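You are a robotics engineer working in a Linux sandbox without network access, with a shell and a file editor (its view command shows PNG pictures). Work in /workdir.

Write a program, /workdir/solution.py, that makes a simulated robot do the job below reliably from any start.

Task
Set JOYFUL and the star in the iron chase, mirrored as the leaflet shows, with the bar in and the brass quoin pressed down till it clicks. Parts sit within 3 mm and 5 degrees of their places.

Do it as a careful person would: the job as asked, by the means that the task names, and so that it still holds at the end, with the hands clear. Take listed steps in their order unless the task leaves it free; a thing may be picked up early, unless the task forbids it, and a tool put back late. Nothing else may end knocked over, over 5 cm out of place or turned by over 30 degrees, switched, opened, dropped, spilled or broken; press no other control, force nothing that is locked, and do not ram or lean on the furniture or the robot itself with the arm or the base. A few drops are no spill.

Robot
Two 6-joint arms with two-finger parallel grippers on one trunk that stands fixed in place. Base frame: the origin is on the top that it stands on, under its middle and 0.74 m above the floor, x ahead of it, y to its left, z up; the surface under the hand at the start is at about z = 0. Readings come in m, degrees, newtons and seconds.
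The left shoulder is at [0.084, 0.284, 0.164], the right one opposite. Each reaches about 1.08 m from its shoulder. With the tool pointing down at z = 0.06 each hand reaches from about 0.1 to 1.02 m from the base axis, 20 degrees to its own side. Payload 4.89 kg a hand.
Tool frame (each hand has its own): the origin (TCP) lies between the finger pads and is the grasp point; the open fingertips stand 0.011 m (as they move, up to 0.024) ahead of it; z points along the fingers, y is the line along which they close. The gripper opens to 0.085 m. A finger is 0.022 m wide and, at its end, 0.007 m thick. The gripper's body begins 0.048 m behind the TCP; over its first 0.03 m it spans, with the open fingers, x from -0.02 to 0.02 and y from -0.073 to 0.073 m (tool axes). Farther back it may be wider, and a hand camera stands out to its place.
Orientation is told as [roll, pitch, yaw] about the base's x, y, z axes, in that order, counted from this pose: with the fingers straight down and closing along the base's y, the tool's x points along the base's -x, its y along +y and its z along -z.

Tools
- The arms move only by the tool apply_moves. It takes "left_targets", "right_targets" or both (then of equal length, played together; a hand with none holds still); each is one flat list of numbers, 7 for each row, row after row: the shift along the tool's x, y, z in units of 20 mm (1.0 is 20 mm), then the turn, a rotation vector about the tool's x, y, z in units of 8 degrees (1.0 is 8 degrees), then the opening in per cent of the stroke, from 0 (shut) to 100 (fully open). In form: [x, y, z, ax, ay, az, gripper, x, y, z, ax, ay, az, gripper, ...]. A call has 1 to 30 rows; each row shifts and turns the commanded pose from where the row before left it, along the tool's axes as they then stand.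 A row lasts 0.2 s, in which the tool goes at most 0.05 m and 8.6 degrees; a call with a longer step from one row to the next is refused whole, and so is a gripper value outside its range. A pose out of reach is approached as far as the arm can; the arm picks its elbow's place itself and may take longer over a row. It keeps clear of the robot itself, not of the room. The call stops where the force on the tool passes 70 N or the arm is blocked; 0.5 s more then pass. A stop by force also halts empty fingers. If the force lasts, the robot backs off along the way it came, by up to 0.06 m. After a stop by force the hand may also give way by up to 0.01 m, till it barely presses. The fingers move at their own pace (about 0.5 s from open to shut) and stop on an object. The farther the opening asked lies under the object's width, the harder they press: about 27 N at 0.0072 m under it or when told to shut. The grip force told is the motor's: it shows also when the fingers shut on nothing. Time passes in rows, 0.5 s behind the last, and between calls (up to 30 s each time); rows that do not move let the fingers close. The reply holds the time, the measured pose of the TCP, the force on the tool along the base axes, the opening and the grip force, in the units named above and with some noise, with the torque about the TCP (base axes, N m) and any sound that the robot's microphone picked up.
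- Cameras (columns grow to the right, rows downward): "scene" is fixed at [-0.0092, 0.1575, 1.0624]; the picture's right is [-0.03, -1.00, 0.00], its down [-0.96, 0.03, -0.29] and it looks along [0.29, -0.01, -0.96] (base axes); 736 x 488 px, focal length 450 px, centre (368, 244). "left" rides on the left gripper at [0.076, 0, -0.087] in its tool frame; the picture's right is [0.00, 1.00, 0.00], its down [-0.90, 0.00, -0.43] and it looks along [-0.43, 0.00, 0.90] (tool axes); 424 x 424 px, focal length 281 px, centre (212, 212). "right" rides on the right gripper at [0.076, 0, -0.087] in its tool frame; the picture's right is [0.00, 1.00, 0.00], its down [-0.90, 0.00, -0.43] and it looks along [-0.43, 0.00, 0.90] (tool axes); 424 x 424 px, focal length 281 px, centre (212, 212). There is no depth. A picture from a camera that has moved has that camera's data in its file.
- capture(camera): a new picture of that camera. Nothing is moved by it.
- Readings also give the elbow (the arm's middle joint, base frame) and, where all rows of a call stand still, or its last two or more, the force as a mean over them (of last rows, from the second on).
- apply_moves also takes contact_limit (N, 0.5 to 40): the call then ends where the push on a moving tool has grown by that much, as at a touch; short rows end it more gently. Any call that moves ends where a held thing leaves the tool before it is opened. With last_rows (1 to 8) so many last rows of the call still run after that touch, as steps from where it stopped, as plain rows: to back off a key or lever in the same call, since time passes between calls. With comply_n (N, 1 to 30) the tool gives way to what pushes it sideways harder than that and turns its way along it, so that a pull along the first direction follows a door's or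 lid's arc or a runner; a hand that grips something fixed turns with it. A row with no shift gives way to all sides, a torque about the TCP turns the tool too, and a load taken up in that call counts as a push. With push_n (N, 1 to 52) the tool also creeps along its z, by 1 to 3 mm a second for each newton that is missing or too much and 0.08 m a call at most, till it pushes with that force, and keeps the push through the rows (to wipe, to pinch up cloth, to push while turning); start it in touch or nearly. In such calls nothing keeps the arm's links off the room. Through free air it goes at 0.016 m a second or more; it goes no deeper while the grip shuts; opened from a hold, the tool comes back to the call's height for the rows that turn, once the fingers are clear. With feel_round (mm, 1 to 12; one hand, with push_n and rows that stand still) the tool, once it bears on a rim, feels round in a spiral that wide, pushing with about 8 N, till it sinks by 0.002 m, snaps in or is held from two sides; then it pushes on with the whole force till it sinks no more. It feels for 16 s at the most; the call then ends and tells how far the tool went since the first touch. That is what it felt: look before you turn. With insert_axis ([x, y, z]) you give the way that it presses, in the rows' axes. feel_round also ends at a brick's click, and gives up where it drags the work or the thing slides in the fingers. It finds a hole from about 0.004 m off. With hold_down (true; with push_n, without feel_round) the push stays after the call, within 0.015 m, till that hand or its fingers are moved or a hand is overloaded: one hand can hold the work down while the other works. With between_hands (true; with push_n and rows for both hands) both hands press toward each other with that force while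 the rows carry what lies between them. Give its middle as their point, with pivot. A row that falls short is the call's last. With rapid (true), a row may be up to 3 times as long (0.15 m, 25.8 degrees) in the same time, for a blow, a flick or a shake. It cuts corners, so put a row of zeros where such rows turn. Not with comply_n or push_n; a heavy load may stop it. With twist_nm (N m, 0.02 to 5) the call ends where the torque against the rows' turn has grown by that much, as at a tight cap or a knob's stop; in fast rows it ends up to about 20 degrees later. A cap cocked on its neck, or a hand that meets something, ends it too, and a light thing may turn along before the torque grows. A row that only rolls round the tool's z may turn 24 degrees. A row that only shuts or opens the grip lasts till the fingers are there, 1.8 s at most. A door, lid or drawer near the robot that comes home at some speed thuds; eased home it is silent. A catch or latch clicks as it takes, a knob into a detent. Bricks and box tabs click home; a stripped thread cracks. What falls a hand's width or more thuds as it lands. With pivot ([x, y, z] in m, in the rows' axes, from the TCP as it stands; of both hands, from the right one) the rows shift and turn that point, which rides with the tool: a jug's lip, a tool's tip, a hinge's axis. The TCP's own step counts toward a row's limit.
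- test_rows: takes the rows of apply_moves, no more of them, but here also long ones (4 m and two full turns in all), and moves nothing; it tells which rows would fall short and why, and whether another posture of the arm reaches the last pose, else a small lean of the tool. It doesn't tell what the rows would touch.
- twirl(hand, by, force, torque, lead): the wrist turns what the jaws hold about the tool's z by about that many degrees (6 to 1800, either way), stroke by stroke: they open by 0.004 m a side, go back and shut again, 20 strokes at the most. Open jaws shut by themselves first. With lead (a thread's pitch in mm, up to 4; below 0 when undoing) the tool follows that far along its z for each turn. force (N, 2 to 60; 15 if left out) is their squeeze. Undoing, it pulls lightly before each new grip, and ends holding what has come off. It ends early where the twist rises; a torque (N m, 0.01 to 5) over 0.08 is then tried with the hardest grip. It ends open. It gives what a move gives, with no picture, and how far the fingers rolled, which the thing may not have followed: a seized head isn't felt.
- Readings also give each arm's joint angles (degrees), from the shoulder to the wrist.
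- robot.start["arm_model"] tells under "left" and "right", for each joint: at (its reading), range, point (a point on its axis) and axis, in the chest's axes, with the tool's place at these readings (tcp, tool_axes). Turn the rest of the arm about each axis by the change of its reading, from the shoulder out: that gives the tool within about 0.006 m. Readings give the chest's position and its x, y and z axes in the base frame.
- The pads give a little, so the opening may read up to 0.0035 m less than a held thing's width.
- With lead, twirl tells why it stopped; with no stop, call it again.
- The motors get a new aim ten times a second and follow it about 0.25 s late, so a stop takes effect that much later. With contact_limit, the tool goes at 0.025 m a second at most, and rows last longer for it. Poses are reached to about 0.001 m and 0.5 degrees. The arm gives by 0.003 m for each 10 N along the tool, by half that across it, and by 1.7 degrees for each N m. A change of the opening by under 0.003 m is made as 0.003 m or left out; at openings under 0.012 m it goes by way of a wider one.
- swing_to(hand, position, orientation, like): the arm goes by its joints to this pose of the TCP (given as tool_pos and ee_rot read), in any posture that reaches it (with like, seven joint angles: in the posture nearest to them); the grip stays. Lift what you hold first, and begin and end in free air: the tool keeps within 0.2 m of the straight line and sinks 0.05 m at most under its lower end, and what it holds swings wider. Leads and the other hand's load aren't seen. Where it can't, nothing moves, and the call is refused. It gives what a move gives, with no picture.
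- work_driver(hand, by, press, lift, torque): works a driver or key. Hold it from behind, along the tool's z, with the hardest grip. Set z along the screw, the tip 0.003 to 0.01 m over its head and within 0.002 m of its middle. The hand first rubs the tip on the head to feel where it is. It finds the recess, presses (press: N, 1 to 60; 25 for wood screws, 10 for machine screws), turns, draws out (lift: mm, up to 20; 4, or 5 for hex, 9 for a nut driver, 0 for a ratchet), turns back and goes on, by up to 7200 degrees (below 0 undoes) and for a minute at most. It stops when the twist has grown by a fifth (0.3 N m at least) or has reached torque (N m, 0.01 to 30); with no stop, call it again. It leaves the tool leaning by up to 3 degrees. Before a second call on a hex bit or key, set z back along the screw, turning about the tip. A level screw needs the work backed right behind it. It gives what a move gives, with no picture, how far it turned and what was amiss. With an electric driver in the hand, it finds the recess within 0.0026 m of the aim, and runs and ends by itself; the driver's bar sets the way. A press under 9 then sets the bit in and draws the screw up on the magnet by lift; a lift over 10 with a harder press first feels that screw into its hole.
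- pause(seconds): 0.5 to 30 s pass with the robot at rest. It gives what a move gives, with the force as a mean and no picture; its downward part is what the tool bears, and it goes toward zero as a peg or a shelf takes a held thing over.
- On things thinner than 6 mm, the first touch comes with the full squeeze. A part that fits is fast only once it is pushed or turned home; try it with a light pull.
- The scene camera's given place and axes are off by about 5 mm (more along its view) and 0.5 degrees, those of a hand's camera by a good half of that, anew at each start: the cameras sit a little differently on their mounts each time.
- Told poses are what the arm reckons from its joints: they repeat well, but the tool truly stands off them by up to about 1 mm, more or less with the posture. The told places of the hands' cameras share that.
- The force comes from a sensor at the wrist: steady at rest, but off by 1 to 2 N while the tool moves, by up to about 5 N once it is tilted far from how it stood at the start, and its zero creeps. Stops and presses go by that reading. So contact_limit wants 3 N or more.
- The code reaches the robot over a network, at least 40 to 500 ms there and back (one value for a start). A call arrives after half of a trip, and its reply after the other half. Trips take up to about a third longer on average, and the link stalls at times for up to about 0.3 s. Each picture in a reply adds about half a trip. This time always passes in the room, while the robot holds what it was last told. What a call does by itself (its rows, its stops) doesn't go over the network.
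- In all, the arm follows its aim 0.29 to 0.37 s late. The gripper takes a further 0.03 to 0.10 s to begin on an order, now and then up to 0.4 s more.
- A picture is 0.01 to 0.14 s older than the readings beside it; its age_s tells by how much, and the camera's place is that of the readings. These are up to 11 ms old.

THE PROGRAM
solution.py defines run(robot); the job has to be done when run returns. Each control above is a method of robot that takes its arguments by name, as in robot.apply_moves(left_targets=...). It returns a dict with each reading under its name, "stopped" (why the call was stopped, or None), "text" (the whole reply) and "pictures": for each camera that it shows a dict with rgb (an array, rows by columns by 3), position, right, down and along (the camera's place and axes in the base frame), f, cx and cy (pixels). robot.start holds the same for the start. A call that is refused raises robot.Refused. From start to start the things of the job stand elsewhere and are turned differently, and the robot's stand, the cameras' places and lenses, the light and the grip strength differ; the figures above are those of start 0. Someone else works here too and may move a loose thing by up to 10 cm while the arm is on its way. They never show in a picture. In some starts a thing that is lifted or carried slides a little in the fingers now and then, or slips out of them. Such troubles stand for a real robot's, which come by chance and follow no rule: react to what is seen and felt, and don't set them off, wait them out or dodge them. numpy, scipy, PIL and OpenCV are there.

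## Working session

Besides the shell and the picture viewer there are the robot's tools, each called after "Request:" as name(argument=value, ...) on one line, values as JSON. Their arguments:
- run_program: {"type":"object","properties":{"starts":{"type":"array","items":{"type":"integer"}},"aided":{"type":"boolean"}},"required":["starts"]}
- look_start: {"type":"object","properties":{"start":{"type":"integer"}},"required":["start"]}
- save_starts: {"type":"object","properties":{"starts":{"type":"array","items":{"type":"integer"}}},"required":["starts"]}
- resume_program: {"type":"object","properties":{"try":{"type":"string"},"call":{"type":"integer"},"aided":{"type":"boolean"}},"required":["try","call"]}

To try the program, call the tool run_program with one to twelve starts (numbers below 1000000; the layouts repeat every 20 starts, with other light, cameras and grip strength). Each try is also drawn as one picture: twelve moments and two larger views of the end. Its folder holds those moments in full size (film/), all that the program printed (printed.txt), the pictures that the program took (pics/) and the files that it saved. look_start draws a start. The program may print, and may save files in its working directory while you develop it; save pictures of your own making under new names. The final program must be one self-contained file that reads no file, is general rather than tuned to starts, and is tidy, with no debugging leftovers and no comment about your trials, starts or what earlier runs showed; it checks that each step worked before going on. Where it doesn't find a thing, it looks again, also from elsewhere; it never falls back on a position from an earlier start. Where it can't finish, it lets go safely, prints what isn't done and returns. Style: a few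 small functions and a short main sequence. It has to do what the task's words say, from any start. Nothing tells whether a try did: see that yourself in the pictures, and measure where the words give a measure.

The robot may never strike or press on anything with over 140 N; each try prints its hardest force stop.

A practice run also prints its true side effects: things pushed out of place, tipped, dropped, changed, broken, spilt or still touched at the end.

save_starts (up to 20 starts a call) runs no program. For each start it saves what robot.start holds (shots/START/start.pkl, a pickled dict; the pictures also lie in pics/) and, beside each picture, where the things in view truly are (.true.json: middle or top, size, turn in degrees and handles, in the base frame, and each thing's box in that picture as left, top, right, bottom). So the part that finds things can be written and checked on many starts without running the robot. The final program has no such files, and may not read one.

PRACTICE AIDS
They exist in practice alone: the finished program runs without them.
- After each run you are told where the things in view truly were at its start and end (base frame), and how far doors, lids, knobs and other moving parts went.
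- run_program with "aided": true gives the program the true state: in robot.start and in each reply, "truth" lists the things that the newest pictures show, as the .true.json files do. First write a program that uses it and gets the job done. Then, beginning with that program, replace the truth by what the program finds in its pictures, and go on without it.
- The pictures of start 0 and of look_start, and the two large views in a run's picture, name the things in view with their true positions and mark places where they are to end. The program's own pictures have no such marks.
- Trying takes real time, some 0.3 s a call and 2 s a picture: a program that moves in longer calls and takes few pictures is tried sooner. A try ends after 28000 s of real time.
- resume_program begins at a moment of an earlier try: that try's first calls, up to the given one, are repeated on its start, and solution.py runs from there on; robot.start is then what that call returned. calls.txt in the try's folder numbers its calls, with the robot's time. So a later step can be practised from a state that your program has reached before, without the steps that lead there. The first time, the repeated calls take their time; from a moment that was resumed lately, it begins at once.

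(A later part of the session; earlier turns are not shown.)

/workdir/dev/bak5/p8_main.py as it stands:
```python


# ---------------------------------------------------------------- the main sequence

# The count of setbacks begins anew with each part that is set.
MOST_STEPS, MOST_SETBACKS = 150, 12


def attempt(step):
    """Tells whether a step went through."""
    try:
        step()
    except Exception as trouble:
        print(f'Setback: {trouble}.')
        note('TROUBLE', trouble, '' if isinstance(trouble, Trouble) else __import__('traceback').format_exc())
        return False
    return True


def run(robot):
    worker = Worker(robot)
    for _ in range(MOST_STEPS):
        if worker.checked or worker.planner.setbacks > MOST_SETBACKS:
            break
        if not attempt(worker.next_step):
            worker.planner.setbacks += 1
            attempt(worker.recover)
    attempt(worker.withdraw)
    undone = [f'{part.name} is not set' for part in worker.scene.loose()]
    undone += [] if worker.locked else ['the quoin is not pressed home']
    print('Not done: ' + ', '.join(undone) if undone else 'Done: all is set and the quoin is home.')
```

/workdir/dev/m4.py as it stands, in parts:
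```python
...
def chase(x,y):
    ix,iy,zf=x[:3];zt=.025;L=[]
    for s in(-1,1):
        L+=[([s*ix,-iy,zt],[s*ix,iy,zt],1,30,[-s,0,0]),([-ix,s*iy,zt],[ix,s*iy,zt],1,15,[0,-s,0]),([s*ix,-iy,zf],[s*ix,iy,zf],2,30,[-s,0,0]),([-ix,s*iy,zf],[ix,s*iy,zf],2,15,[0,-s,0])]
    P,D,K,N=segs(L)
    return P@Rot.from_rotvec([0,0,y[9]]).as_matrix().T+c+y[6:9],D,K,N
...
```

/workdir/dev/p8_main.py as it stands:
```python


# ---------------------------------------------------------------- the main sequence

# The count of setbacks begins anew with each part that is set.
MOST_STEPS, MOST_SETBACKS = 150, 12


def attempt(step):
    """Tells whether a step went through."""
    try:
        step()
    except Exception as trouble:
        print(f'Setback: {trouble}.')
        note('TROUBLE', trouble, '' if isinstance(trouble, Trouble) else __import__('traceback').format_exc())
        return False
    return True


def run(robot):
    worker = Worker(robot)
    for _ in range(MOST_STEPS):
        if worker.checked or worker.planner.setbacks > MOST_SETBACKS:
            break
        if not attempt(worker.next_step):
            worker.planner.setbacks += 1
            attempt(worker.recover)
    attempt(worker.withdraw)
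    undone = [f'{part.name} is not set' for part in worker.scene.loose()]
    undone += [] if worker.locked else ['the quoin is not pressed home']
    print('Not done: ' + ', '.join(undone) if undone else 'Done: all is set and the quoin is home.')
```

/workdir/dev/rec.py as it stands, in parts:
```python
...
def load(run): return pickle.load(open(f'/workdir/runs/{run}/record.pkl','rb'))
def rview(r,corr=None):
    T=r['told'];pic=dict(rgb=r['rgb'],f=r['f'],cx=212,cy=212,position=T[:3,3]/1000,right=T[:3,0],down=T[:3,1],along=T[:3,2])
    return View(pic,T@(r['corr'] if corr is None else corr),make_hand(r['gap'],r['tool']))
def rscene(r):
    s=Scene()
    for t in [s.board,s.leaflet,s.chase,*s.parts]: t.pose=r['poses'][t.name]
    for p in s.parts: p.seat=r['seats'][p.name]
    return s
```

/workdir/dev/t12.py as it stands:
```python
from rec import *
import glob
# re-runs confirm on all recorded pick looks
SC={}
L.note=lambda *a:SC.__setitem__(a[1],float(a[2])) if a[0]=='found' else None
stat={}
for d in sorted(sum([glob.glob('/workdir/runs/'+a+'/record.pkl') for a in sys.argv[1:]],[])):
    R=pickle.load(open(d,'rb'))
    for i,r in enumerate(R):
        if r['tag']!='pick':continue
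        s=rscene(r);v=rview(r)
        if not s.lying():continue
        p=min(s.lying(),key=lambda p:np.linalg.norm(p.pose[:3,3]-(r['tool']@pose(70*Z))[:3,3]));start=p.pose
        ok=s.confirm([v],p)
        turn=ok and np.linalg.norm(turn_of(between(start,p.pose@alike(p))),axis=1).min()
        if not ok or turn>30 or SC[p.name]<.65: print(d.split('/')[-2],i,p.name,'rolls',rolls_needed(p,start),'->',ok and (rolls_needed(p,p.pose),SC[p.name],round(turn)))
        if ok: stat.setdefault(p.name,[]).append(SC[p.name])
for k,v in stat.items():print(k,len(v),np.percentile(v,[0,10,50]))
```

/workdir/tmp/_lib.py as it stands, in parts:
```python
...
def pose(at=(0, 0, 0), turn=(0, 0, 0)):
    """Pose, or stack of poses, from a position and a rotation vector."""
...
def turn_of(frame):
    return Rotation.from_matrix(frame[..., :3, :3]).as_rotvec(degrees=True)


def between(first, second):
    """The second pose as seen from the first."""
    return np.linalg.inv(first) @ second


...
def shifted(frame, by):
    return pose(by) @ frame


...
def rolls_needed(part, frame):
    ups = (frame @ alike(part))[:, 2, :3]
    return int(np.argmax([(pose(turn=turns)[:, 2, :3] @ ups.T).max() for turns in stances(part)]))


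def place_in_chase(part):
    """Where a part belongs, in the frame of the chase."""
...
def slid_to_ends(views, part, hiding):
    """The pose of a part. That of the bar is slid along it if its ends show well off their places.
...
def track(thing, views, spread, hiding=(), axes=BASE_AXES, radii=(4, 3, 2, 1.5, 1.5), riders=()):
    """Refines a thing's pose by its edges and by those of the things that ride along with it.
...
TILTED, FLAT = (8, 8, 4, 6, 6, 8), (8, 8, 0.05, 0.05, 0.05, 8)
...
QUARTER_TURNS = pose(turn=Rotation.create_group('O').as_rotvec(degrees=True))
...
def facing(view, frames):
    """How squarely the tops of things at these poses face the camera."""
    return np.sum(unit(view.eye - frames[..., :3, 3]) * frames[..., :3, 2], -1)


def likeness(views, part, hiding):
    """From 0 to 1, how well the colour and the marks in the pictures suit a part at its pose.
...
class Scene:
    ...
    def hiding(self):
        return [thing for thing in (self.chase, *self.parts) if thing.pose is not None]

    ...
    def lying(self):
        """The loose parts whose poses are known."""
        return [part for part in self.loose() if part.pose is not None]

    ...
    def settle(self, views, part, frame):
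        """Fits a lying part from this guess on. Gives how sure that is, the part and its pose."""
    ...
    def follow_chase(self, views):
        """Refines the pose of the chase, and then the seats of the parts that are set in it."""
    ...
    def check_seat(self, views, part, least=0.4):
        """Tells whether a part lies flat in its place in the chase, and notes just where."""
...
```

```bash
cd /workdir/dev; cat p1_geometry.py p2_shapes.py p5_arm.py
```

```text
"""Sets JOYFUL and the star in the chase, lays the bar in and presses the quoin home.

The hands' cameras are first measured against the chase. Things are then found by colour and
outline and fitted by their edges. Each part is gripped where there is room, rolled face up if need
be, lowered into its place by sight and touch, and checked there. After a setback the hand is
emptied, the board is looked over again and the work goes on from what is seen.

Lengths are in mm and angles in degrees. A pose is a 4 x 4 matrix in the base frame. The frames of
the parts are chosen so that a part in its place is turned like the chase: x points to the far
wall, y to the left, z up.
"""
from collections import namedtuple
from functools import lru_cache
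from itertools import cycle, islice, product

import cv2
import numpy as np
from scipy.spatial.transform import Rotation

X, Y, Z = BASE_AXES = np.eye(3)


class Trouble(Exception):
    """A step did not work out and has to be tried anew."""


# ---------------------------------------------------------------- geometry

def pose(at=(0, 0, 0), turn=(0, 0, 0)):
    """Pose, or stack of poses, from a position and a rotation vector."""
    at, turn = np.broadcast_arrays(np.asarray(at, float), np.asarray(turn, float))
    result = np.zeros(at.shape[:-1] + (4, 4))
    matrices = Rotation.from_rotvec(np.radians(turn).reshape(-1, 3)).as_matrix()
    result[..., :3, :3] = matrices.reshape(at.shape + (3,))
    result[..., :3, 3], result[..., 3, 3] = at, 1
    return result


def turn_of(frame):
    return Rotation.from_matrix(frame[..., :3, :3]).as_rotvec(degrees=True)


def between(first, second):
    """The second pose as seen from the first."""
    return np.linalg.inv(first) @ second


def differ(first, second, mm, degrees):
    change = between(first, second)
    return np.linalg.norm(change[:3, 3]) > mm or np.linalg.norm(turn_of(change)) > degrees


def rotate(frame, vectors):
    return np.asarray(vectors, float) @ np.swapaxes(frame[..., :3, :3], -1, -2)


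def place(frame, points):
    return rotate(frame, points) + (frame[..., None, :3, 3] if frame.ndim > 2 else frame[:3, 3])


def shifted(frame, by):
    return pose(by) @ frame


def nudged(frame, step, axes=BASE_AXES):
    """The frame shifted and turned about its own origin by six numbers along the given axes."""
    step = np.asarray(step, float)
    result = pose(turn=step[..., 3:] @ axes.T) @ frame
    result[..., :3, 3] = frame[..., :3, 3] + step[..., :3] @ axes.T
    return result


def unit(vectors):
    return vectors / (np.linalg.norm(vectors, axis=-1, keepdims=True) + 1e-9)


def angle(first, second):
    return np.degrees(np.arccos(np.clip(np.sum(unit(first) * unit(second), -1), -1, 1)))


def turn_onto(first, second):
    """The shortest turn that takes one direction to another."""
    return unit(np.cross(first, second)) * angle(first, second)


def heading(frame):
    return np.degrees(np.arctan2(frame[1, 0], frame[0, 0]))


def corners(box):
    return np.array(list(product(*np.transpose(box))), float)


def box_distance(points, box):
    """Signed distance of points from an upright box, given by two opposite corners."""
    outside = np.abs(points - np.mean(box, 0)) - np.ptp(box, axis=0) / 2
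    return np.linalg.norm(np.maximum(outside, 0), axis=-1) + np.minimum(outside.max(-1), 0)


def box_blocks(eye, points, box):
    """Which of the lines of sight from the eye to the points pass through the box."""
    steps = (np.array(box)[:, None] - eye) / (points - eye + 1e-9)
    enter, leave = steps.min(0).max(1), steps.max(0).min(1)
    return (leave - enter > 0.002) & (enter < 0.996) & (leave > 0)


def box_skin(box, step):
    """Points that cover the faces of a box, edges included."""
    axes = [np.linspace(a, b, int(np.ceil(abs(b - a) / step)) + 1) for a, b in np.transpose(box)]
    points = np.array(list(product(*axes)))
    return points[box_distance(points, box) > -1e-6]


# ---------------------------------------------------------------- the things of the job

def arc(x, y, rx, ry, start, end):
    turns = np.radians(np.linspace(start, end, 3 + int(abs(end - start) * rx / 200)))
    return list(zip(x + rx * np.cos(turns), y + ry * np.sin(turns)))


def rectangle(x, y):
    return [(-x, -y), (x, -y), (x, y), (-x, y)]


# Width and mirrored outline of each block in the order of setting, from right to left.
TYPE = {
    'J': (18, [[(14.5, 2), (14.5, 7)] + arc(-7.7, 0, 7, 7, 90, 270) + [(-4.8, -7), (-4.8, -2)]
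               + arc(-7.7, 0, 2, 2, 270, 90)]),
    'O': (30, [arc(0, 0, 14.65, 13.05, 0, 346), arc(0, 0, 9.6, 8, 341, 0)]),
    'Y': (25.5, [[(-0.9, 2.5), (-14.5, 2.5), (-14.5, -2.5), (-0.9, -2.5)]
                 + arc(12, -8.2, 2.6, 2.6, -125, 55) + [(4.5, 0)]
                 + arc(12, 8.2, 2.6, 2.6, -55, 125)]),
    'F': (23, [[(-14.5, -9.5), (14.5, -9.5), (14.5, 9.5), (9.5, 9.5), (9.5, -4.5), (2.5, -4.5),
                (2.5, 6.7), (-2.5, 6.7), (-2.5, -4.5), (-14.5, -4.5)]]),
    'U': (28, [[(14.5, 7), (14.5, 12)] + arc(-2.5, 0, 12, 12, 90, 270)
               + [(14.5, -12), (14.5, -7)] + arc(-2.5, 0, 7, 7, 270, 90)]),
    'L': (20.5, [[(-14.5, -8.2), (14.5, -8.2), (14.5, -3.2), (-9.5, -3.2), (-9.5, 8.2),
                  (-14.5, 8.2)]]),
    'star': (34, [[arc(-1.3, 0, r, r, 36 * i, 0)[0] for i, r in enumerate([15.8, 6.6] * 5)]]),
}
BLOCK_LENGTH, BODY, RELIEF = 36, 21.5, 1.5
BAR, QUOIN, BOARD = (14, 180, 18), (22, 50, 21), (240, 520, 8.5)
LEAFLET_WIDTH, LEAFLET_LEAN = 425, 26
# The chase, from the middle of its floor: inner half sizes, wall, floor plate and lugs.
INNER_X, INNER_Y, WALL, WALL_TOP, PLATE = 36.65, 91, 9.6, 12, 5
LUG_X, LUG_IN, LUG_OUT, LUG_TOP = -22.6, 25.6, 35.5, 10
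UPRIGHT, ON_A_SIDE, FACE_DOWN = [0 * X], [90 * X, -90 * X, 90 * Y, -90 * Y], [180 * X]


def edge(start, end, first, second, brighter=(0, 0, 0)):
    """Samples along an edge: point, direction, both faces' normals, way to the lighter side."""
    start, end = np.array(start, float), np.array(end, float)
    length = np.linalg.norm(end - start)
    count = int(np.clip(length / 3, 1, 18 + length / 12))
    return [[start + (end - start) * (i + 0.5) / count, unit(end - start), first, second, brighter]
            for i in range(count)]


def sides(outline, z):
    """Start, end and outward normal of each side of an outline with the solid on its left."""
    ring = np.c_[outline, np.full(len(outline), z)]
    ahead = np.roll(ring, -1, 0)
    return list(zip(ring, ahead, np.cross(unit(ahead - ring), Z)))


class Thing:
    """A rigid thing: boxes that hide and obstruct, edges that can be seen, and its pose."""

    def __init__(self, name, boxes, edges=(), at=None):
        self.name, self.boxes, self.edges, self.pose = name, boxes, np.array(edges, float), at


def distance_to(things, points):
    """How far each point is from the nearest of the things."""
    nearest = np.full(len(points), np.inf)
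    for thing in things:
        local = place(np.linalg.inv(thing.pose), points)
        for box in thing.boxes:
            nearest = np.minimum(nearest, box_distance(local, box))
    return nearest


class Part(Thing):
    """A box with its frame in the middle, of one colour but for the darker marks on its top.

    Its sides end at a bevel around its foot. The short ends of a long part count threefold.
    """

    def __init__(self, name, size, colour, bevel, marks=(), relief=0):
        self.size, self.colour, self.half = np.array(size, float), colour, np.array(size) / 2
        x, y, z = self.half
        edges, down = [], (bevel - 2 * z) * Z
        for a, b, side in sides(rectangle(x, y), z):
            weight = 3 if np.linalg.norm(b - a) < max(size) / 10 else 1
            edges += weight * edge(a, b, side, Z) + edge(a, a + down, side, unit(a - b))
            edges += weight * edge(a + down, b + down, side, unit(side - Z))
        for a, b, side in sides(rectangle(x - bevel, y - bevel), -z):
            edges += edge(a, b, unit(side - Z), -Z)
        for outline in marks if relief else ():
            for a, b, side in sides(outline, z):
                edges += edge(a, b, side, Z, side)
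                edges += edge(a + relief * Z, b + relief * Z, -side, Z, side)
        super().__init__(name, [[-self.half, self.half + relief * Z]], edges)
        self.top = np.array(list(product(np.linspace(1 - x, x - 1, int(x)),
                                         np.linspace(1 - y, y - 1, int(y * (1 if relief else 2))),
                                         [z + relief / 2])))
        depth = sum(np.clip([cv2.pointPolygonTest(np.float32(outline), tuple(point[:2]), True)
                             for point in self.top], -1, 1) / 2 * (-1) ** (i * (relief > 0))
                    for i, outline in enumerate(marks))
        self.marks = unit(depth - np.mean(depth)) if len(marks) else None
        self.skin, self.seat = box_skin(self.boxes[0], 4), None


def make_parts():
    blocks = [Part(name, (BLOCK_LENGTH, width, BODY), 'wood', 1, glyph, RELIEF)
              for name, (width, glyph) in TYPE.items()]
    grooves = [np.add(rectangle(7.8, 0.6), (0, 6 * i)) for i in range(-3, 4)]
    return blocks + [Part('bar', BAR, 'brown', 1), Part('quoin', QUOIN, 'brass', 2, grooves)]


def alike(part):
    """Turns after which a part looks as before."""
    if part.name == 'bar':
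        return pose(turn=[0 * X, 180 * X, 180 * Y, 180 * Z])
    return pose(turn=[0 * Z, 180 * Z][:1 + (part.name in ('O', 'quoin'))])


def stances(part):
    """The ways in which a part may rest, by the number of rolls that bring it face up.

    The bar is too long to be gripped by its ends, so its way from a side leads over an end.
    """
    return ([0 * X], [90 * X], [90 * Y]) if part.name == 'bar' else (UPRIGHT, ON_A_SIDE, FACE_DOWN)


def rolls_needed(part, frame):
    ups = (frame @ alike(part))[:, 2, :3]
    return int(np.argmax([(pose(turn=turns)[:, 2, :3] @ ups.T).max() for turns in stances(part)]))


def place_in_chase(part):
    """Where a part belongs, in the frame of the chase."""
    widths = [width for width, _ in TYPE.values()]
    if part.name in TYPE:
        i = list(TYPE).index(part.name)
        y = sum(widths[:i]) + widths[i] / 2 - INNER_Y + 0.1 * (i + 1) + 0.5 * (part.name == 'star')
        return pose((INNER_X - BLOCK_LENGTH / 2 - 0.3, y, part.half[2]))
    bar_side = INNER_X - BLOCK_LENGTH - BAR[0]
    x = bar_side + BAR[0] / 2 if part.name == 'bar' else (bar_side - INNER_X) / 2
    return pose((x, 0, part.half[2]))


def release_in_chase(part):
    """Where a part is let go. The bar leans back, so that a finger has room beside the row."""
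    if part.name != 'bar':
        return place_in_chase(part)
    return pose((LUG_X + 5.3, 0, 0), -18 * Y) @ pose(part.half * (1, 0, 1))


def in_place(part, seat):
    """Whether a part at this pose in the chase counts as set. Gaps are closed up later."""
    offsets = between(place_in_chase(part), seat @ alike(part))
    miss, slack = offsets[0, :3, 3], 7 * X * (part.name != 'quoin')
    return ((miss < 3.5).all() and (miss + slack > -3.5).all()
            and np.linalg.norm(turn_of(offsets), axis=1).min() < 4.5)


def overhang(part, seat):
    """For the bar along its slot with one end on the wall, the shift that drops it in. Else 0."""
    x, y, z = (seat - place_in_chase(part))[:3, 3]
    along_slot = abs(seat[0, 1]) < 0.06 and abs(seat[2, 2]) > 0.95 and -11 < x < 3
    rests_on_wall = part.name == 'bar' and along_slot and 3.5 <= z < 14
    return -np.sign(seat[2, 1] * seat[1, 1]) * (abs(y) + 3) * rests_on_wall


def make_chase():
    x, y, wide, long = INNER_X, INNER_Y, INNER_X + WALL, INNER_Y + WALL
    boxes = [[(-wide, -long, -PLATE), (wide, long, -0.4)]]
    inner = [(-x, y), (x, y), (x, -y), (-x, -y)]
    for s, first, last in ((-1, -LUG_OUT, -LUG_IN), (1, LUG_IN, LUG_OUT)):
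        boxes += [[(s * x, -long, 0), (s * wide, long, WALL_TOP)],
                  [(-wide, s * y, 0), (wide, s * long, WALL_TOP)],
                  [(-x, first, 0), (LUG_X, last, LUG_TOP)]]
        inner += [(-x, first), (LUG_X, first), (LUG_X, last), (-x, last)]
    edges = []
    for a, b, side in sides(inner, 0):
        top = (LUG_TOP if LUG_X in (a[0], b[0]) else WALL_TOP) * Z
        edges += edge(a - 0.4 * Z, b - 0.4 * Z, Z, Z, side)
        edges += edge(a + top, b + top, -side, Z, side)
    for a, b, side in sides(rectangle(wide - 0.6, long - 0.6), WALL_TOP):
        edges += edge(a, b, side, Z)
    return Thing('chase', boxes, edges)


def tip_ahead(gap):
    """How far the fingertips stand ahead of the tool's origin at this opening."""
    return np.interp(gap, [0, 14, 36, 50, 60, 70, 78, 85],
                     [23.9, 24.4, 22.9, 21, 19, 16.4, 13.8, 11.2])


def make_hand(gap, at=None):
    """The gripper in the tool's frame, with the edges of its open fingers."""
    tip, y = tip_ahead(gap), gap / 2
    boxes, edges = [], []
    for s in (-1, 1):
        boxes += [[(-11, s * y, tip - 38), (11, s * (y + 7), tip)],
                  [(-8, s * y, tip - 38), (8, s * (y + 13.5), tip - 6)],
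                  [(-15, s * (y + 1), tip - 52), (15, s * (y + 24), tip - 29)],
                  [(-20, s * y / 2, -90), (20, s * (66 + gap / 9), tip - 48)]]
        pad, back = s * (y + 0.43), s * (y + 6.77)
        edges += 3 * edge((11, pad + s, tip - 4), (11, back - s, tip - 4), -Z, -Z, Z)
        edges += edge((-8, pad, tip), (8, pad, tip), -Z, -Z, -s * Y)
        edges += edge((-11.5, pad, tip - 25), (-11.5, pad, tip - 5), -Z, -Z, -s * Y)
        edges += 2 * edge((11, back, tip - 13), (11, back, tip - 5), -Z, -Z, s * Y)
    return Thing('hand', boxes + [[(-21, -40, -90), (21, 40, -55)]], edges, at)


# What stands behind the fingers, in the tool's frame: body, camera and plug.
WRIST_BOXES = [[(-38, -38, -190), (38, 38, -90)], [(38, -24, -120), (102, 24, -80)],
               [(-54, -22, -122), (-25, 22, -82)]]

# The table with the robot's post, the bracket and the foot of the post, and the feet of the arms.
STAND_BOXES = [[(-2000, -2000, -99), (2000, 2000, 0)], [(-25, -25, 0), (25, 25, 1100)],
               [(-60, -29, 0), (70, 29, 135)], [(-50, -50, 0), (50, 50, 20)],
               [(-15, 345, 0), (135, 495, 100)], [(-15, -495, 0), (135, -345, 100)]]


# ---------------------------------------------------------------- the arms

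OPEN = 85


def pointing(at, yaw=0, pitch=0):
    """Tool pose with the fingers down, pitched and then turned about the vertical."""
    return pose(at, yaw * Z) @ pose(turn=(180 + pitch) * Y)


class Arm:
    """One arm with its gripper and camera."""

    def __init__(self, robot, side):
        self.robot, self.side, self.outward = robot, side, 1 if side == 'left' else -1
        self.shoulder = 1000 * np.add(robot.start['arm_model'][side]['point'][0],
                                      robot.start['chest position'])
        self.clicked = False
        self.read(robot.start)
        self.aim, self.opening = self.tool, OPEN
        self.mount = between(self.tool, camera_pose(robot.start['pictures'][side]))
        self.measured = False
        self.parking = pointing((560, self.outward * 286, 450))
        self.other_arm = [(10, -self.outward * 215, 100), (155, -self.outward * 490, 660)]

    def read(self, reply):
        """Takes in the readings of a reply, and listens for the click of the quoin."""
        turn = Rotation.from_euler('xyz', reply[self.side + '_ee_rot'], degrees=True)
        self.tool = pose(np.multiply(reply[self.side + '_tool_pos'], 1000),
                         turn.as_rotvec(degrees=True)) @ pointing((0, 0, 0))
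        self.gap = reply[self.side + '_finger_gap'] * 1000
        self.force, self.reply = np.array(reply[self.side + '_contact_force']), reply
        heard = [line for line in reply['text'].splitlines() if line.startswith('heard')]
        self.clicked |= any(word in line for line in heard for word in ('snap', 'click'))
        if heard: note('HEARD', heard)

    def look(self):
        """A view from the hand's camera, once the arm has come to rest."""
        self.read(self.robot.pause(seconds=0.5))
        if differ(self.aim, self.tool, 2, 2):
            self.aim = self.tool
        picture = self.robot.capture(camera=self.side)['pictures'][self.side]
        return View(picture, self.tool @ self.mount, make_hand(self.gap, self.tool))

    def wrist(self, at, along):
        """For a tool at this point and direction: wrist, wrist's axis and normal of the arm."""
        centre = at - 242 * along
        x, y, _ = centre - self.shoulder
        pan = np.arctan2(y, x) + self.outward * np.arcsin(134 / max(np.hypot(x, y), 134))
        across = np.array([-np.sin(pan), np.cos(pan), 0])
        return centre, unit(np.cross(across, along)), across

    def roll(self, tool):
        """How far the last joint is turned at this pose of the tool."""
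        _, axis, _ = self.wrist(tool[:3, 3], tool[:3, 2])
        return np.degrees(np.arctan2(-axis @ tool[:3, 1], axis @ tool[:3, 0]))

    def wrist_joints(self, tool):
        """Points in the wrist's housings, or None where the arm cannot hold this pose well."""
        centre, axis, across = self.wrist(tool[:3, 3], tool[:3, 2])
        elbow_side = centre + 100 * axis + self.outward * 134 * across
        if (np.linalg.norm((centre - self.shoulder)[:2]) < 190 or abs(self.roll(tool)) > 168
                or not 160 < np.linalg.norm(elbow_side - self.shoulder) < 795
                or abs(across @ tool[:3, 2]) > 0.9):
            return None
        return np.array([centre, centre + 100 * axis, elbow_side, centre + 70 * tool[:3, 2]])

    def path(self, start, goal, step=40, bow=0):
        """Poses along a line, with the last joint going the way that its range allows."""
        rolls = self.roll(start), self.roll(goal)
        count = int(1 + max((np.linalg.norm(goal[:3, 3] - start[:3, 3]) + 3 * abs(bow)) / step,
                            (abs(rolls[1] - rolls[0]) + angle(start[:3, 2], goal[:3, 2])) / 8))
        while True:
            poses = []
            for share in np.linspace(0, 1, count + 1):
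                frame = shifted(start + (goal - start) * share, 4 * share * (1 - share) * bow * X)
                along = unit(frame[:3, 2])
                _, axis, _ = self.wrist(frame[:3, 3], along)
                x = rotate(pose(turn=along * np.interp(share, (0, 1), rolls)), axis)
                frame[:3, :3] = np.c_[x, np.cross(along, x), along]
                poses.append(frame)
            poses = np.array(poses)
            turns = np.linalg.norm(turn_of(between(poses[:-1], poses[1:])), axis=1)
            if turns.max() < 8.3 or count > 90:
                return list(poses[1:])
            count += 1 + count // 8

    def rows(self, poses):
        """The robot's rows of steps that lead from the present aim through the poses."""
        steps = between(np.array([self.aim] + poses[:-1]), np.array(poses))
        opening = np.full(len(poses), self.opening / OPEN * 100)
        rows = np.c_[steps[:, :3, 3] / 20, turn_of(steps) / 8, opening]
        return {self.side + '_targets': rows.ravel().tolist()}

    def reaches(self, poses):
        """Whether the robot itself finds these poses, taken in turn, in reach."""
        sparse = poses[::-1][::1 + len(poses) // 29][::-1]
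        try:
            return 'fall short' not in self.robot.test_rows(**self.rows(sparse))['text']
        except self.robot.Refused:
            return False

    def play(self, poses, **options):
        """Goes through the poses, one to a row. Tells whether it got there unhindered."""
        for first in range(0, len(poses), 30):
            chunk = poses[first:first + 30]
            try:
                self.read(self.robot.apply_moves(**self.rows(chunk), **options))
            except self.robot.Refused as refusal:
                raise Trouble(f'a move was refused: {refusal}')
            self.aim = chunk[-1]
            if self.reply['stopped'] or differ(self.aim, self.tool, 5, 3):
                note('SHORT', between(self.aim, self.tool)[:3, 3], self.force, self.reply['stopped'] or [l for l in self.reply['text'].split('\n') if not l.startswith(('left', 'right', 'chest', 'time'))])
                self.aim = self.tool
                return False
        return True

    def move(self, goal, step=40, rest=0, **options):
        return self.play(self.path(self.aim, goal, step) + [goal] * rest, **options)

    def steer(self, goal, step=4, **options):
        """Moves as near to a pose as the motors' steps of 1 mm and half a degree allow."""
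        turn, shift = turn_of(goal @ np.linalg.inv(self.tool)), (goal - self.tool)[:3, 3]
        change = np.r_[np.round(shift), np.round(2 * turn) / 2 * (np.abs(turn) > 0.6)]
        return self.move(nudged(self.aim, change), step, 1, **options)

    def push(self, force, by=0 * X):
        """Bears down with a force while it shifts. Tells whether the hand kept its height."""
        kept = self.play([shifted(self.aim, by * i / 8) for i in range(1, 9)], push_n=force)
        self.aim = self.tool
        return kept

    def grip(self, opening):
        self.opening = float(np.clip(opening, 0, OPEN))
        self.play([self.aim])
```

```bash
cd /workdir/dev; cat p6_plan.py; cat rec.py; ls /workdir/runs | tail -20
```

```text
# ---------------------------------------------------------------- planning

# A way to hold a part: its pose in the tool's frame and its width between the pads.
Grasp = namedtuple('Grasp', 'hold width cost')
Transfer = namedtuple('Transfer', 'arm grasp opening goal')
# How far back the hand begins an approach, and how high it lifts a part before it carries it.
APPROACH, HOVER = 45, 32
# How far ahead of the trunk both hands can lean furthest in every direction.
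HANDY_REACH = 310


@lru_cache(None)
def hand_skin(gap):
    """Points on the hand in the tool's frame, and the margin that each is to keep."""
    boxes = make_hand(gap).boxes + WRIST_BOXES
    points = np.concatenate([box_skin(box, 4 if box[1][2] > 0 else 14) for box in boxes])
    return points, np.clip((tip_ahead(gap) - 20 - points[:, 2]) / 8, 0, 10)


def breadth(part, hold):
    """How much room a part that is held in this way takes between the pads."""
    return np.abs(hold[1, :3]) @ np.ptp(part.skin, axis=0)


@lru_cache(None)
def grasps(part, loose):
    """Ways to hold a part by two opposite faces, square on or aslant, by the rim or deeply.

    Loose ones take it far off its middle, or with the pads askew to its faces.
    """
    found = []
    for axis, sign, turn in product(np.flatnonzero(part.size < 60), (1, -1), range(0, 360, 15)):
        y = sign * BASE_AXES[axis]
        z = rotate(pose(turn=turn * y), BASE_AXES[axis - 1])
        x, ways_in = np.cross(y, z), part.half / (np.abs(z) + 1e-9)
        middle, entered = ways_in.min(), ways_in.argmin()
        aside = np.diag(part.size)[3 - axis - entered] / 4.5 if loose else 2.5 * x
        depths = ((min(middle, 20), 0), (7, 1), (5, 2))[:2 if loose else 3]
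        for (depth, cost), shift, skew in product(depths, (0, 1, -1),
                                                  (0, 10, -10, 20, -20) if loose else (0,)):
            tool, ahead = np.eye(4), depth - middle - tip_ahead(part.size[axis])
            tool[:3] = np.c_[x, y, z, ahead * z + shift * aside]
            hold = nudged(np.linalg.inv(tool), (0, 0, 0, skew, 0, 0))
            cost += np.linalg.norm(shift * aside) / 8 + abs(skew) / 4
            found.append(Grasp(hold, breadth(part, hold), cost))
    return found


def backed(tool, by):
    return tool @ pose(-by * Z)


def raised(tool, height):
    return shifted(tool, max(0, height - tool[2, 3]) * Z)


class Planner:
    """Finds grasps, free spots and ways among the things of a scene."""

    def __init__(self, scene):
        self.scene, self.setbacks, self.dice = scene, 0, np.random.default_rng(0)

    def room(self, arm, tool, gaps, part=None):
        """How much room the hand has at a pose with these openings; below 0 it cannot be there."""
        joints = arm.wrist_joints(tool)
        if joints is None:
            return -1
        points, margins = map(np.concatenate, zip(*[hand_skin(round(gap)) for gap in gaps]))
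        points = np.r_[place(tool, points), joints]
        distances = np.minimum(self.scene.clearance(points, part),
                               box_distance(points, arm.other_arm))
        return (distances - np.r_[margins, 72, 72, 72, 55]).min()

    def ways(self, arm, start, goal, gap, part=None, hold=None):
        """Free runs of poses that lead up, across and down to the goal, the lower ones first."""
        def free(tool):
            return self.room(arm, tool, [gap], part) > 3 and (
                hold is None or self.scene.clearance(place(tool @ hold, part.skin), part).min() > 5)

        step = 35 if hold is None else 18
        for height, bow in product((0, 90, 115, 160, 230, 320, 400), (0, 50, -50, 120, -120)):
            first, last = raised(start, height), raised(goal, height)
            across = arm.path(first, last, step, bow)
            if len(across) < 90 and all(map(free, across[::-1])):
                up = arm.path(start, first, step) + [first] * 2 if first[2, 3] > start[2, 3] else []
                down = [last] * 2 + arm.path(last, goal, step) if last[2, 3] > goal[2, 3] else []
                yield up + across + down

    def spots(self, part, count=3):
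        """The roomiest places on the board, where a part can be put down for a new grip."""
        grid = np.array(list(product(range(-60, 81, 20), range(-220, 221, 20), [200.])))
        points, found = place(self.scene.board.pose, grid), []
        taken = np.concatenate([place(thing.pose, box_skin(thing.boxes[0], 10))
                                for thing in self.scene.hiding() if thing is not part])
        space = np.linalg.norm(points[:, None, :2] - taken[:, :2], axis=2).min(1)
        bare = np.array([np.sum(np.linalg.norm((self.scene.bare_mat - point)[:, :2], axis=1) < 30)
                         for point in points])
        score = (np.minimum(space, 65) + 80 * bare / bare.max()
                 - np.abs(points[:, 0] - HANDY_REACH) / 8 - np.abs(points[:, 1]) / 20)
        for point in points[np.argsort(-score)]:
            if len(found) < count and all(np.linalg.norm(point - other) > 50 for other in found):
                found.append(point)
        return [point * (1, 1, 0) + BOARD[2] * Z for point in found]

    def rests(self, part, rolls):
        """Poses on free spots in which a part is so many rolls from face up."""
        turns = pose(turn=stances(part)[rolls])
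        for spot, stance, yaw in product(self.spots(part), turns, (0, 180, 90, -90)):
            frame = pose(spot, (heading(self.scene.board.pose) + yaw) * Z) @ stance
            frame = shifted(frame, -rotate(frame, part.skin)[:, 2].min() * Z)
            points = place(frame, part.skin)
            handy = abs(frame[0, 2]) < 0.5 or part.name == 'bar'
            if (handy and self.scene.level(points).min() > 1
                    and self.scene.clearance(points + 8 * Z, part).min() > 7):
                yield frame

    def slide(self, part):
        """The shortest free shift along the board that gets a part well clear of the others."""
        others = [thing for thing in self.scene.hiding() if thing is not part]
        others.append(self.scene.leaflet)
        points, middle = place(part.pose, part.skin[::3]) + 2 * Z, part.pose[None, :3, 3]
        least = min(0, self.scene.clearance(points, part).min()) - 1.5
        wanted = distance_to(others, middle)[0] + 25
        for length, yaw in product(range(30, 141, 10), range(0, 360, 15)):
            step = rotate(pose(turn=(heading(self.scene.chase.pose) + yaw) * Z), length * X)
            if distance_to(others, middle + step)[0] > wanted and all(
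                    self.scene.clearance(points + share * step, part).min() > least
                    for share in np.linspace(0, 1, length // 8)):
                return step
        return None

    def transfers(self, arm, part, goals, loose):
        """Ways for an arm to take a part to one of the goals, the better ones first.

        After repeated setbacks the order is stirred up, so that other ways get their turn.
        """
        options, found, openings = [], [], {}
        along = np.array([grasp.hold[2, :3] for grasp in grasps(part, loose)])
        for goal in goals:
            leans = np.array([angle(rotate(frame, along), -Z) for frame in (part.pose, goal)])
            for i in np.flatnonzero(leans.max(0) < 65):
                grasp = grasps(part, loose)[i]
                stir = 3 * max(0, self.setbacks - 1) * self.dice.random()
                options.append((grasp.cost + leans[:, i].sum() / 15 + stir, i, grasp, goal))
        for cost, i, grasp, goal in sorted(options, key=lambda option: option[0]):
            while found and found[0][0] < cost:
                yield found.pop(0)[1]
            tool, end = (frame @ np.linalg.inv(grasp.hold) for frame in (part.pose, goal))
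            if i not in openings:
                openings[i] = self.opening(arm, tool, grasp.width, part)
            opening, room = openings[i]
            end_room = room > 0.5 and self.room(arm, end, [grasp.width], part)
            if end_room > 0.3:
                cost += max(0, 4 - room) + max(0, 2 - end_room) + (grasp.width + 14 - opening) / 6
                cost += abs(arm.roll(tool) - arm.roll(end)) / 300
                cost += max(0, abs(arm.roll(end)) - 140) / 15
                found.append((cost, Transfer(arm, grasp, opening, goal)))
                found.sort(key=lambda item: item[0])
        yield from (transfer for _, transfer in found)

    def opening(self, arm, tool, width, part):
        """How wide the fingers can come down around a part, and the room that they then have."""
        for opening in (width + 14, width + 10, width + 7):
            room = self.room(arm, tool, [opening], part)
            if room > 3:
                break
        return opening, min(room, self.room(arm, tool, [width], part))
from dl import *
def load(run): return pickle.load(open(f'/workdir/runs/{run}/record.pkl','rb'))
def rview(r,corr=None):
    T=r['told'];pic=dict(rgb=r['rgb'],f=r['f'],cx=212,cy=212,position=T[:3,3]/1000,right=T[:3,0],down=T[:3,1],along=T[:3,2])
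    return View(pic,T@(r['corr'] if corr is None else corr),make_hand(r['gap'],r['tool']))
def rscene(r):
    s=Scene()
    for t in [s.board,s.leaflet,s.chase,*s.parts]: t.pose=r['poses'][t.name]
    for p in s.parts: p.seat=r['seats'][p.name]
    return s
037_start415
037_start416
037_start417
037_start418
037_start421
037_start424
037_start425
038_start421
039_start500
039_start501
039_start502
039_start503
039_start504
039_start505
039_start506
039_start507
039_start508
039_start509
039_start510
039_start511
```

```bash
cd /workdir/dev; export OMP_NUM_THREADS=1; cat dl.py ed.py | head -40; cat > z1.py <<'E'
from rec import *
L.note=lambda *a:None
for a in sys.argv[1:]:
    run,i=a.split(':');R=load(run);r=R[int(i)]
    s=rscene(r);v=rview(r)
    p=min(s.lying(),key=lambda p:np.linalg.norm(p.pose[:3,3]-(r['tool']@pose(70*Z))[:3,3]));start=p.pose
    print(a,p.name,start[:3,3].round(),rolls_needed(p,start))
    for turn in QUARTER_TURNS:
        growth = np.abs(turn[:3, :3]) @ p.half - p.half
        if np.abs(growth).max() < 2.1:
            other = shifted(start @ turn, np.abs(start[2, :3]) @ growth * Z)
            sc,_,fr=s.settle([v], p, other)
            p.pose=fr;fit,count=track(p,[v],FLAT,s.hiding(),radii=(1.5,));lk=likeness([v],p,s.hiding());p.pose=None
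            print('  ',turn_of(turn).round(),'score %.2f fit %.2f n %d like %.2f'%(sc,fit,count,lk),'rolls',rolls_needed(p,fr),'facing %.2f'%facing(v,fr),(fr-start)[:3,3].round(1))
E
python z1.py 039_start511:27 039_start511:35 039_start511:43 039_start506:61 039_start506:81
```

```text
import sys,glob,pickle,json,time,re
src=''.join(open(f).read() for f in sorted(glob.glob('/workdir/dev/p[1-9]_*.py')))
import os
if open('/workdir/tmp/_lib.py').read()!=src:
    open(f'/workdir/tmp/_lib{os.getpid()}','w').write(src);os.replace(f'/workdir/tmp/_lib{os.getpid()}','/workdir/tmp/_lib.py')
sys.path.insert(0,'/workdir/tmp')
from _lib import *
import _lib
np.set_printoptions(suppress=True,linewidth=200,precision=2)
def truth(s):
    T={}
    for c in('scene','left','right'):
        for t in json.load(open(f'/workdir/shots/{s%20}/pics/000_{c}.true.json'))['things']:
            n=t['name'];k=n.split()[1].upper() if n.startswith('letter ') else 'star' if 'star' in n else n.split()[-1];T[k]=t
    return T
def mkview(o,corr=np.eye(4)):
    tool=camera_pose(o['pic'])@np.linalg.inv(o['mount'])
    return View(o['pic'],camera_pose(o['pic'])@corr,make_hand(o['gap'],tool))
def draw(view,things,sc=2,boxes=(),crop=None):
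    im=cv2.resize(view.rgb[:,:,::-1].astype('u1'),None,fx=sc,fy=sc,interpolation=cv2.INTER_CUBIC)
    for t in things:
        if t.pose is None or not len(t.edges):continue
        P,n,off,w=match_edges(view,t,1.5,[view.hand]+[k for k in things if k.pose is not None and k.name!='hand'])
        for p,o,k in zip(view.project(P),off,w):
            cv2.circle(im,tuple(((p+.5)*sc*8-4).round().astype(int)),8,(0,255,0) if k>.2 and abs(o)<.7 else (0,0,255) if k>.2 else (255,0,255),-1,cv2.LINE_AA,3)
    for t in boxes:
        for b in t.boxes:
            uv=view.project(place(t.pose,corners(b)));h=cv2.convexHull(np.clip((uv+.5)*sc,-9e3,9e3).astype('i4'));cv2.polylines(im,[h],True,(255,255,0),1)
    if im.shape[0]==im.shape[1]: im=im[::-1,::-1].copy()
    return im
def sheet(ims,cols,out='/workdir/tmp/a.png'):
    h=max(i.shape[0] for i in ims);w=max(i.shape[1] for i in ims)
    ims=[cv2.copyMakeBorder(i,0,h-i.shape[0],0,w-i.shape[1],0) for i in ims]
    ims=ims+[ims[0]*0]*(-len(ims)%cols);cv2.imwrite(out,np.vstack([np.hstack(ims[i:i+cols]) for i in range(0,len(ims),cols)]))
def runview(run,name,corr=np.eye(4),gap=85):
    f=f'/workdir/runs/{run}/pics/{name}';j=json.load(open(f+'.json'));pic=dict(j);pic['rgb']=cv2.imread(f+'.png')[:,:,::-1]
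    return pic
import _lib as L
P1,P2,P3,P4,P5,P6,P7,P8=('/workdir/dev/'+f for f in('p1_geometry.py','p2_shapes.py','p3_track.py','p4_find.py','p5_arm.py','p6_plan.py','p7_work.py','p8_main.py'))
def sub(p,old,new):
039_start511:27 F [ 457. -281.   12.] 1
   [180.   0.   0.] score 0.48 fit 0.60 n 75 like 0.80 rolls 1 facing -0.83 [-0.3  0.2  0. ]
   [  0. 180.   0.] score 0.48 fit 0.60 n 75 like 0.80 rolls 1 facing -0.83 [-0.3  0.2  0. ]
   [  0.   0. 180.] score 0.12 fit 0.39 n 96 like 0.30 rolls 1 facing 0.83 [-0.5  0.5  0. ]
   [0. 0. 0.] score 0.15 fit 0.48 n 96 like 0.30 rolls 1 facing 0.83 [1.  0.2 0. ]
   [90.  0.  0.] score 0.13 fit 0.42 n 84 like 0.30 rolls 0 facing 0.55 [ 1.3  0.1 -0.7]
   [-90.  -0.  -0.] score 0.28 fit 0.42 n 86 like 0.80 rolls 2 facing -0.55 [ 2.1 -0.6 -0.7]
   [  0. 127. 127.] score 0.28 fit 0.42 n 86 like 0.80 rolls 2 facing -0.55 [ 2.1 -0.6 -0.7]
   [   0.  127. -127.] score 0.13 fit 0.42 n 84 like 0.30 rolls 0 facing 0.55 [ 1.3  0.1 -0.7]
039_start511:35 F [ 457. -281.   12.] 1
   [180.   0.   0.] score 0.49 fit 0.61 n 75 like 0.80 rolls 1 facing -0.83 [0.2 0.3 0. ]
   [  0. 180.   0.] score 0.49 fit 0.61 n 75 like 0.80 rolls 1 facing -0.83 [0.2 0.3 0. ]
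   [  0.   0. 180.] score 0.13 fit 0.42 n 96 like 0.30 rolls 1 facing 0.83 [-1.4  0.3  0. ]
   [0. 0. 0.] score 0.17 fit 0.45 n 96 like 0.38 rolls 1 facing 0.83 [-1.4  0.3  0. ]
   [90.  0.  0.] score 0.30 fit 0.44 n 86 like 0.80 rolls 2 facing -0.55 [ 3.2  0.  -0.7]
   [-90.  -0.  -0.] score 0.13 fit 0.43 n 84 like 0.30 rolls 0 facing 0.55 [ 1.8  0.1 -0.7]
   [  0. 127. 127.] score 0.13 fit 0.43 n 84 like 0.30 rolls 0 facing 0.55 [ 1.8  0.1 -0.7]
   [   0.  127. -127.] score 0.30 fit 0.44 n 86 like 0.80 rolls 2 facing -0.55 [ 3.2  0.  -0.7]
039_start511:43 F [ 454. -192.   12.] 2
   [180.   0.   0.] score 0.13 fit 0.43 n 79 like 0.30 rolls 0 facing 0.36 [-0.5 -0.7  0. ]
   [  0. 180.   0.] score 0.12 fit 0.40 n 86 like 0.30 rolls 0 facing 0.36 [-0.5 -0.7  0. ]
   [  0.   0. 180.] score 0.36 fit 0.53 n 86 like 0.80 rolls 2 facing -0.36 [0.4 1.6 0. ]
   [0. 0. 0.] score 0.36 fit 0.53 n 86 like 0.80 rolls 2 facing -0.36 [0.4 1.6 0. ]
   [90.  0.  0.] score 0.34 fit 0.42 n 74 like 0.80 rolls 1 facing 0.02 [-2.4 -4.5  0.8]
   [-90.  -0.  -0.] score 0.37 fit 0.46 n 74 like 0.80 rolls 1 facing 0.02 [-2.9 -4.1  0.8]
   [  0. 127. 127.] score 0.37 fit 0.46 n 74 like 0.80 rolls 1 facing 0.02 [-2.9 -4.1  0.8]
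   [   0.  127. -127.] score 0.34 fit 0.42 n 74 like 0.80 rolls 1 facing 0.02 [-2.4 -4.5  0.8]
039_start506:61 quoin [295.  67.  34.] 1
   [180.   0.   0.] score 0.50 fit 0.62 n 100 like 0.80 rolls 1 facing -0.56 [-0.1 -3.   0. ]
   [  0. 180.   0.] score 0.50 fit 0.62 n 100 like 0.80 rolls 1 facing -0.56 [-0.1 -3.   0. ]
   [  0.   0. 180.] score 0.27 fit 0.91 n 58 like 0.30 rolls 1 facing 0.56 [-0.2 -1.3  0. ]
   [0. 0. 0.] score 0.27 fit 0.91 n 58 like 0.30 rolls 1 facing 0.56 [-0.2 -1.3  0. ]
   [ 0. 90.  0.] score 0.33 fit 0.42 n 85 like 0.80 rolls 1 facing -0.02 [-0.9 -1.2 -0. ]
   [ -0. -90.  -0.] score 0.36 fit 0.46 n 85 like 0.80 rolls 1 facing -0.01 [-0.3 -1.  -0. ]
   [127.   0. 127.] score 0.33 fit 0.42 n 85 like 0.80 rolls 1 facing -0.02 [-0.9 -1.2 -0. ]
   [ 127.    0. -127.] score 0.36 fit 0.46 n 85 like 0.80 rolls 1 facing -0.01 [-0.3 -1.  -0. ]
039_start506:81 quoin [321. -24.  19.] 0
   [180.   0.   0.] score 0.31 fit 0.45 n 85 like 0.80 rolls 2 facing -0.77 [ 0.1  0.9 -0. ]
   [  0. 180.   0.] score 0.31 fit 0.45 n 85 like 0.80 rolls 2 facing -0.77 [ 0.1  0.9 -0. ]
   [  0.   0. 180.] score 0.12 fit 0.40 n 74 like 0.30 rolls 0 facing 0.78 [-1.  -0.3 -0. ]
   [0. 0. 0.] score 0.12 fit 0.40 n 74 like 0.30 rolls 0 facing 0.78 [-1.  -0.3 -0. ]
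   [ 0. 90.  0.] score 0.49 fit 0.61 n 100 like 0.80 rolls 1 facing -0.63 [-0.6 -0.4  0.5]
   [ -0. -90.  -0.] score 0.13 fit 0.43 n 58 like 0.30 rolls 1 facing 0.63 [-2.  -1.3  0.5]
   [127.   0. 127.] score 0.49 fit 0.61 n 100 like 0.80 rolls 1 facing -0.63 [-0.6 -0.4  0.5]
   [ 127.    0. -127.] score 0.13 fit 0.43 n 58 like 0.30 rolls 1 facing 0.63 [-2.  -1.3  0.5]
```

```bash
cd /workdir/dev; export OMP_NUM_THREADS=1; mkdir -p bak6; cp p*.py bak6/
(python t12.py '036*' '034*' '039*' > ../tmp/t12_b0.txt 2>&1 &) ; python y2.py '033*' '039*' '037*' '036*' > ../tmp/y2_b0.txt 2>&1; sleep 20; cat ../tmp/y2_b0.txt | grep 'not seated'; wc -l ../tmp/t12_b0.txt
```

```text
033_start300 43 bar not seated
033_start301 47 bar not seated
033_start303 49 bar not seated
033_start304 43 bar not seated
033_start305 43 bar not seated
033_start306 49 bar not seated
033_start310 50 bar not seated
033_start311 56 bar not seated
039_start505 79 bar not seated
039_start505 84 bar not seated
039_start505 89 bar not seated
039_start505 94 bar not seated
039_start505 99 bar not seated
039_start505 104 bar not seated
111 ../tmp/t12_b0.txt
```

```bash
cd /workdir/dev; export OMP_NUM_THREADS=1; cat > z2.py <<'E'
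from rec import *
L.note=lambda *a:None
for a in sys.argv[1:]:
    run,i=a.split(':');R=load(run);r=R[int(i)]
    s=rscene(r);v=rview(r);p=s.parts[-2]
    s.follow_chase([v]);p.pose=s.chase.pose@place_in_chase(p);b=p.pose
    sl=between(b,slid_to_ends([v],p,s.hiding()))[1,3]
    old=L.slid_to_ends;L.slid_to_ends=lambda v,p,h:p.pose
    L.note=lambda *a:print('   ',*a)
    ok=s.check_seat([v],p);L.slid_to_ends=old;L.note=lambda *a:None
    print(a,'slide',sl,'ok without',ok)
E
python z2.py 033_start300:43 033_start301:47 033_start303:49 033_start304:43 033_start305:43 033_start306:49 033_start310:50 033_start311:56 039_start505:79 039_start505:84 039_start505:89 039_start505:104; cat x_bar.py
```

```text
    SEAT bar fit 0.76 score 0.76 57 [-1.95  1.4  -0.  ] free 0.76 [-1.93  1.4  -0.  ] 0.4
033_start300:43 slide 6.0000000000000036 ok without True
    SEAT bar fit 0.52 score 0.52 57 [-1.39  3.82  0.  ] free 0.47 [-1.36  3.84  0.01] 0.2
033_start301:47 slide -28.999999999999986 ok without False
    SEAT bar fit 0.55 score 0.55 78 [-1.69  2.68  0.  ] free 0.53 [-1.46  3.17  1.77] 2.5
033_start303:49 slide -11.999999999999986 ok without True
    SEAT bar fit 0.58 score 0.58 76 [-1.95 -2.83  0.  ] free 0.71 [-1.47 -4.08  3.44] 3.7
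033_start304:43 slide -5.0 ok without True
    SEAT bar fit 0.60 score 0.60 54 [-1.27  1.32  0.  ] free 0.62 [-1.15  1.21  0.01] 1.8
033_start305:43 slide 48.0 ok without True
    SEAT bar fit 0.60 score 0.60 77 [-1.92 -3.13  0.  ] free 0.56 [-1.63 -3.43  1.48] 1.1
033_start306:49 slide -5.0 ok without True
    SEAT bar fit 0.73 score 0.73 57 [-1.67  0.41  0.  ] free 0.74 [-1.56  0.42 -0.02] 1.8
033_start310:50 slide 12.0 ok without True
    SEAT bar fit 0.64 score 0.64 67 [-1.64  2.83 -0.  ] free 0.63 [-1.54  2.95  0.52] 0.4
033_start311:56 slide -6.0 ok without True
    SEAT bar fit 0.65 score 0.65 39 [-0.21  0.8  -0.  ] free 0.65 [-0.19  0.82  0.01] 0.1
039_start505:79 slide 5.0 ok without True
    SEAT bar fit 0.80 score 0.80 30 [-0.18  0.5  -0.  ] free 0.80 [-0.11  0.54  0.02] 0.6
039_start505:84 slide 4.9999999999999964 ok without True
    SEAT bar fit 0.67 score 0.67 39 [-0.19  0.12 -0.  ] free 0.66 [-0.18  0.12  0.  ] 0.0
039_start505:89 slide 5.0000000000000036 ok without True
    SEAT bar fit 0.73 score 0.73 29 [-0.11  0.18 -0.  ] free 0.73 [-0.14  0.17 -0.  ] 0.3
039_start505:104 slide 5.0 ok without True


MOST_SETBACKS = 12
_run2 = run


def run(robot):
    import os
    n = len([d for d in os.listdir('/workdir/tmp/count')]); open(f'/workdir/tmp/count/{n}', 'w')
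    mode, d = [('lay', 13), ('blind', -3), ('hold', 13), ('lay', -30), ('lay', 3), ('blind', 8), ('hold', -5), ('lay', -6), ('hold', -25), ('lay', 50), ('hold', 3), ('blind', -13)][n % 12]
    state = dict(on=True)
    confirm, insert, inspect = Scene.confirm, Worker.insert, Worker.inspect

    def conf(self, views, part):
        ok = confirm(self, views, part)
        if ok and mode == 'hold' and state['on'] and part.name == 'bar':
            part.pose = part.pose @ pose(d * Y); note('GREMLIN', mode, d)
        return ok

    def ins(self, target):
        part = self.held
        if part.name != 'bar' or not state['on']: return insert(self, target)
        state['on'] = False
        if mode == 'hold': return insert(self, target)
        note('GREMLIN', mode, d); state['blind'] = mode == 'blind'
        target = shifted(target, d * Y)
        self.travel(self.tool_for(self.scene.chase.pose @ shifted(target, HOVER * Z)))
        self.measure(); self.align(shifted(target, 16 * Z), (.7, .7)); self.sink(target[2, 3] + 5, 1)
        self.let_go(self.arm.gap + 6)
        part.pose = self.scene.chase.pose @ place_in_chase(part)
        self.close_up(part)

    def insp(self, part):
        if state.pop('blind', False):
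            try: inspect(self, part); note('GREMLIN inspect passed')
            except Trouble: note('GREMLIN inspect would have caught it')
            part.seat = place_in_chase(part); part.pose = self.scene.chase.pose @ part.seat; self.views = []
            return
        return inspect(self, part)
    Scene.confirm, Worker.insert, Worker.inspect = conf, ins, insp
    _run2(robot)
```

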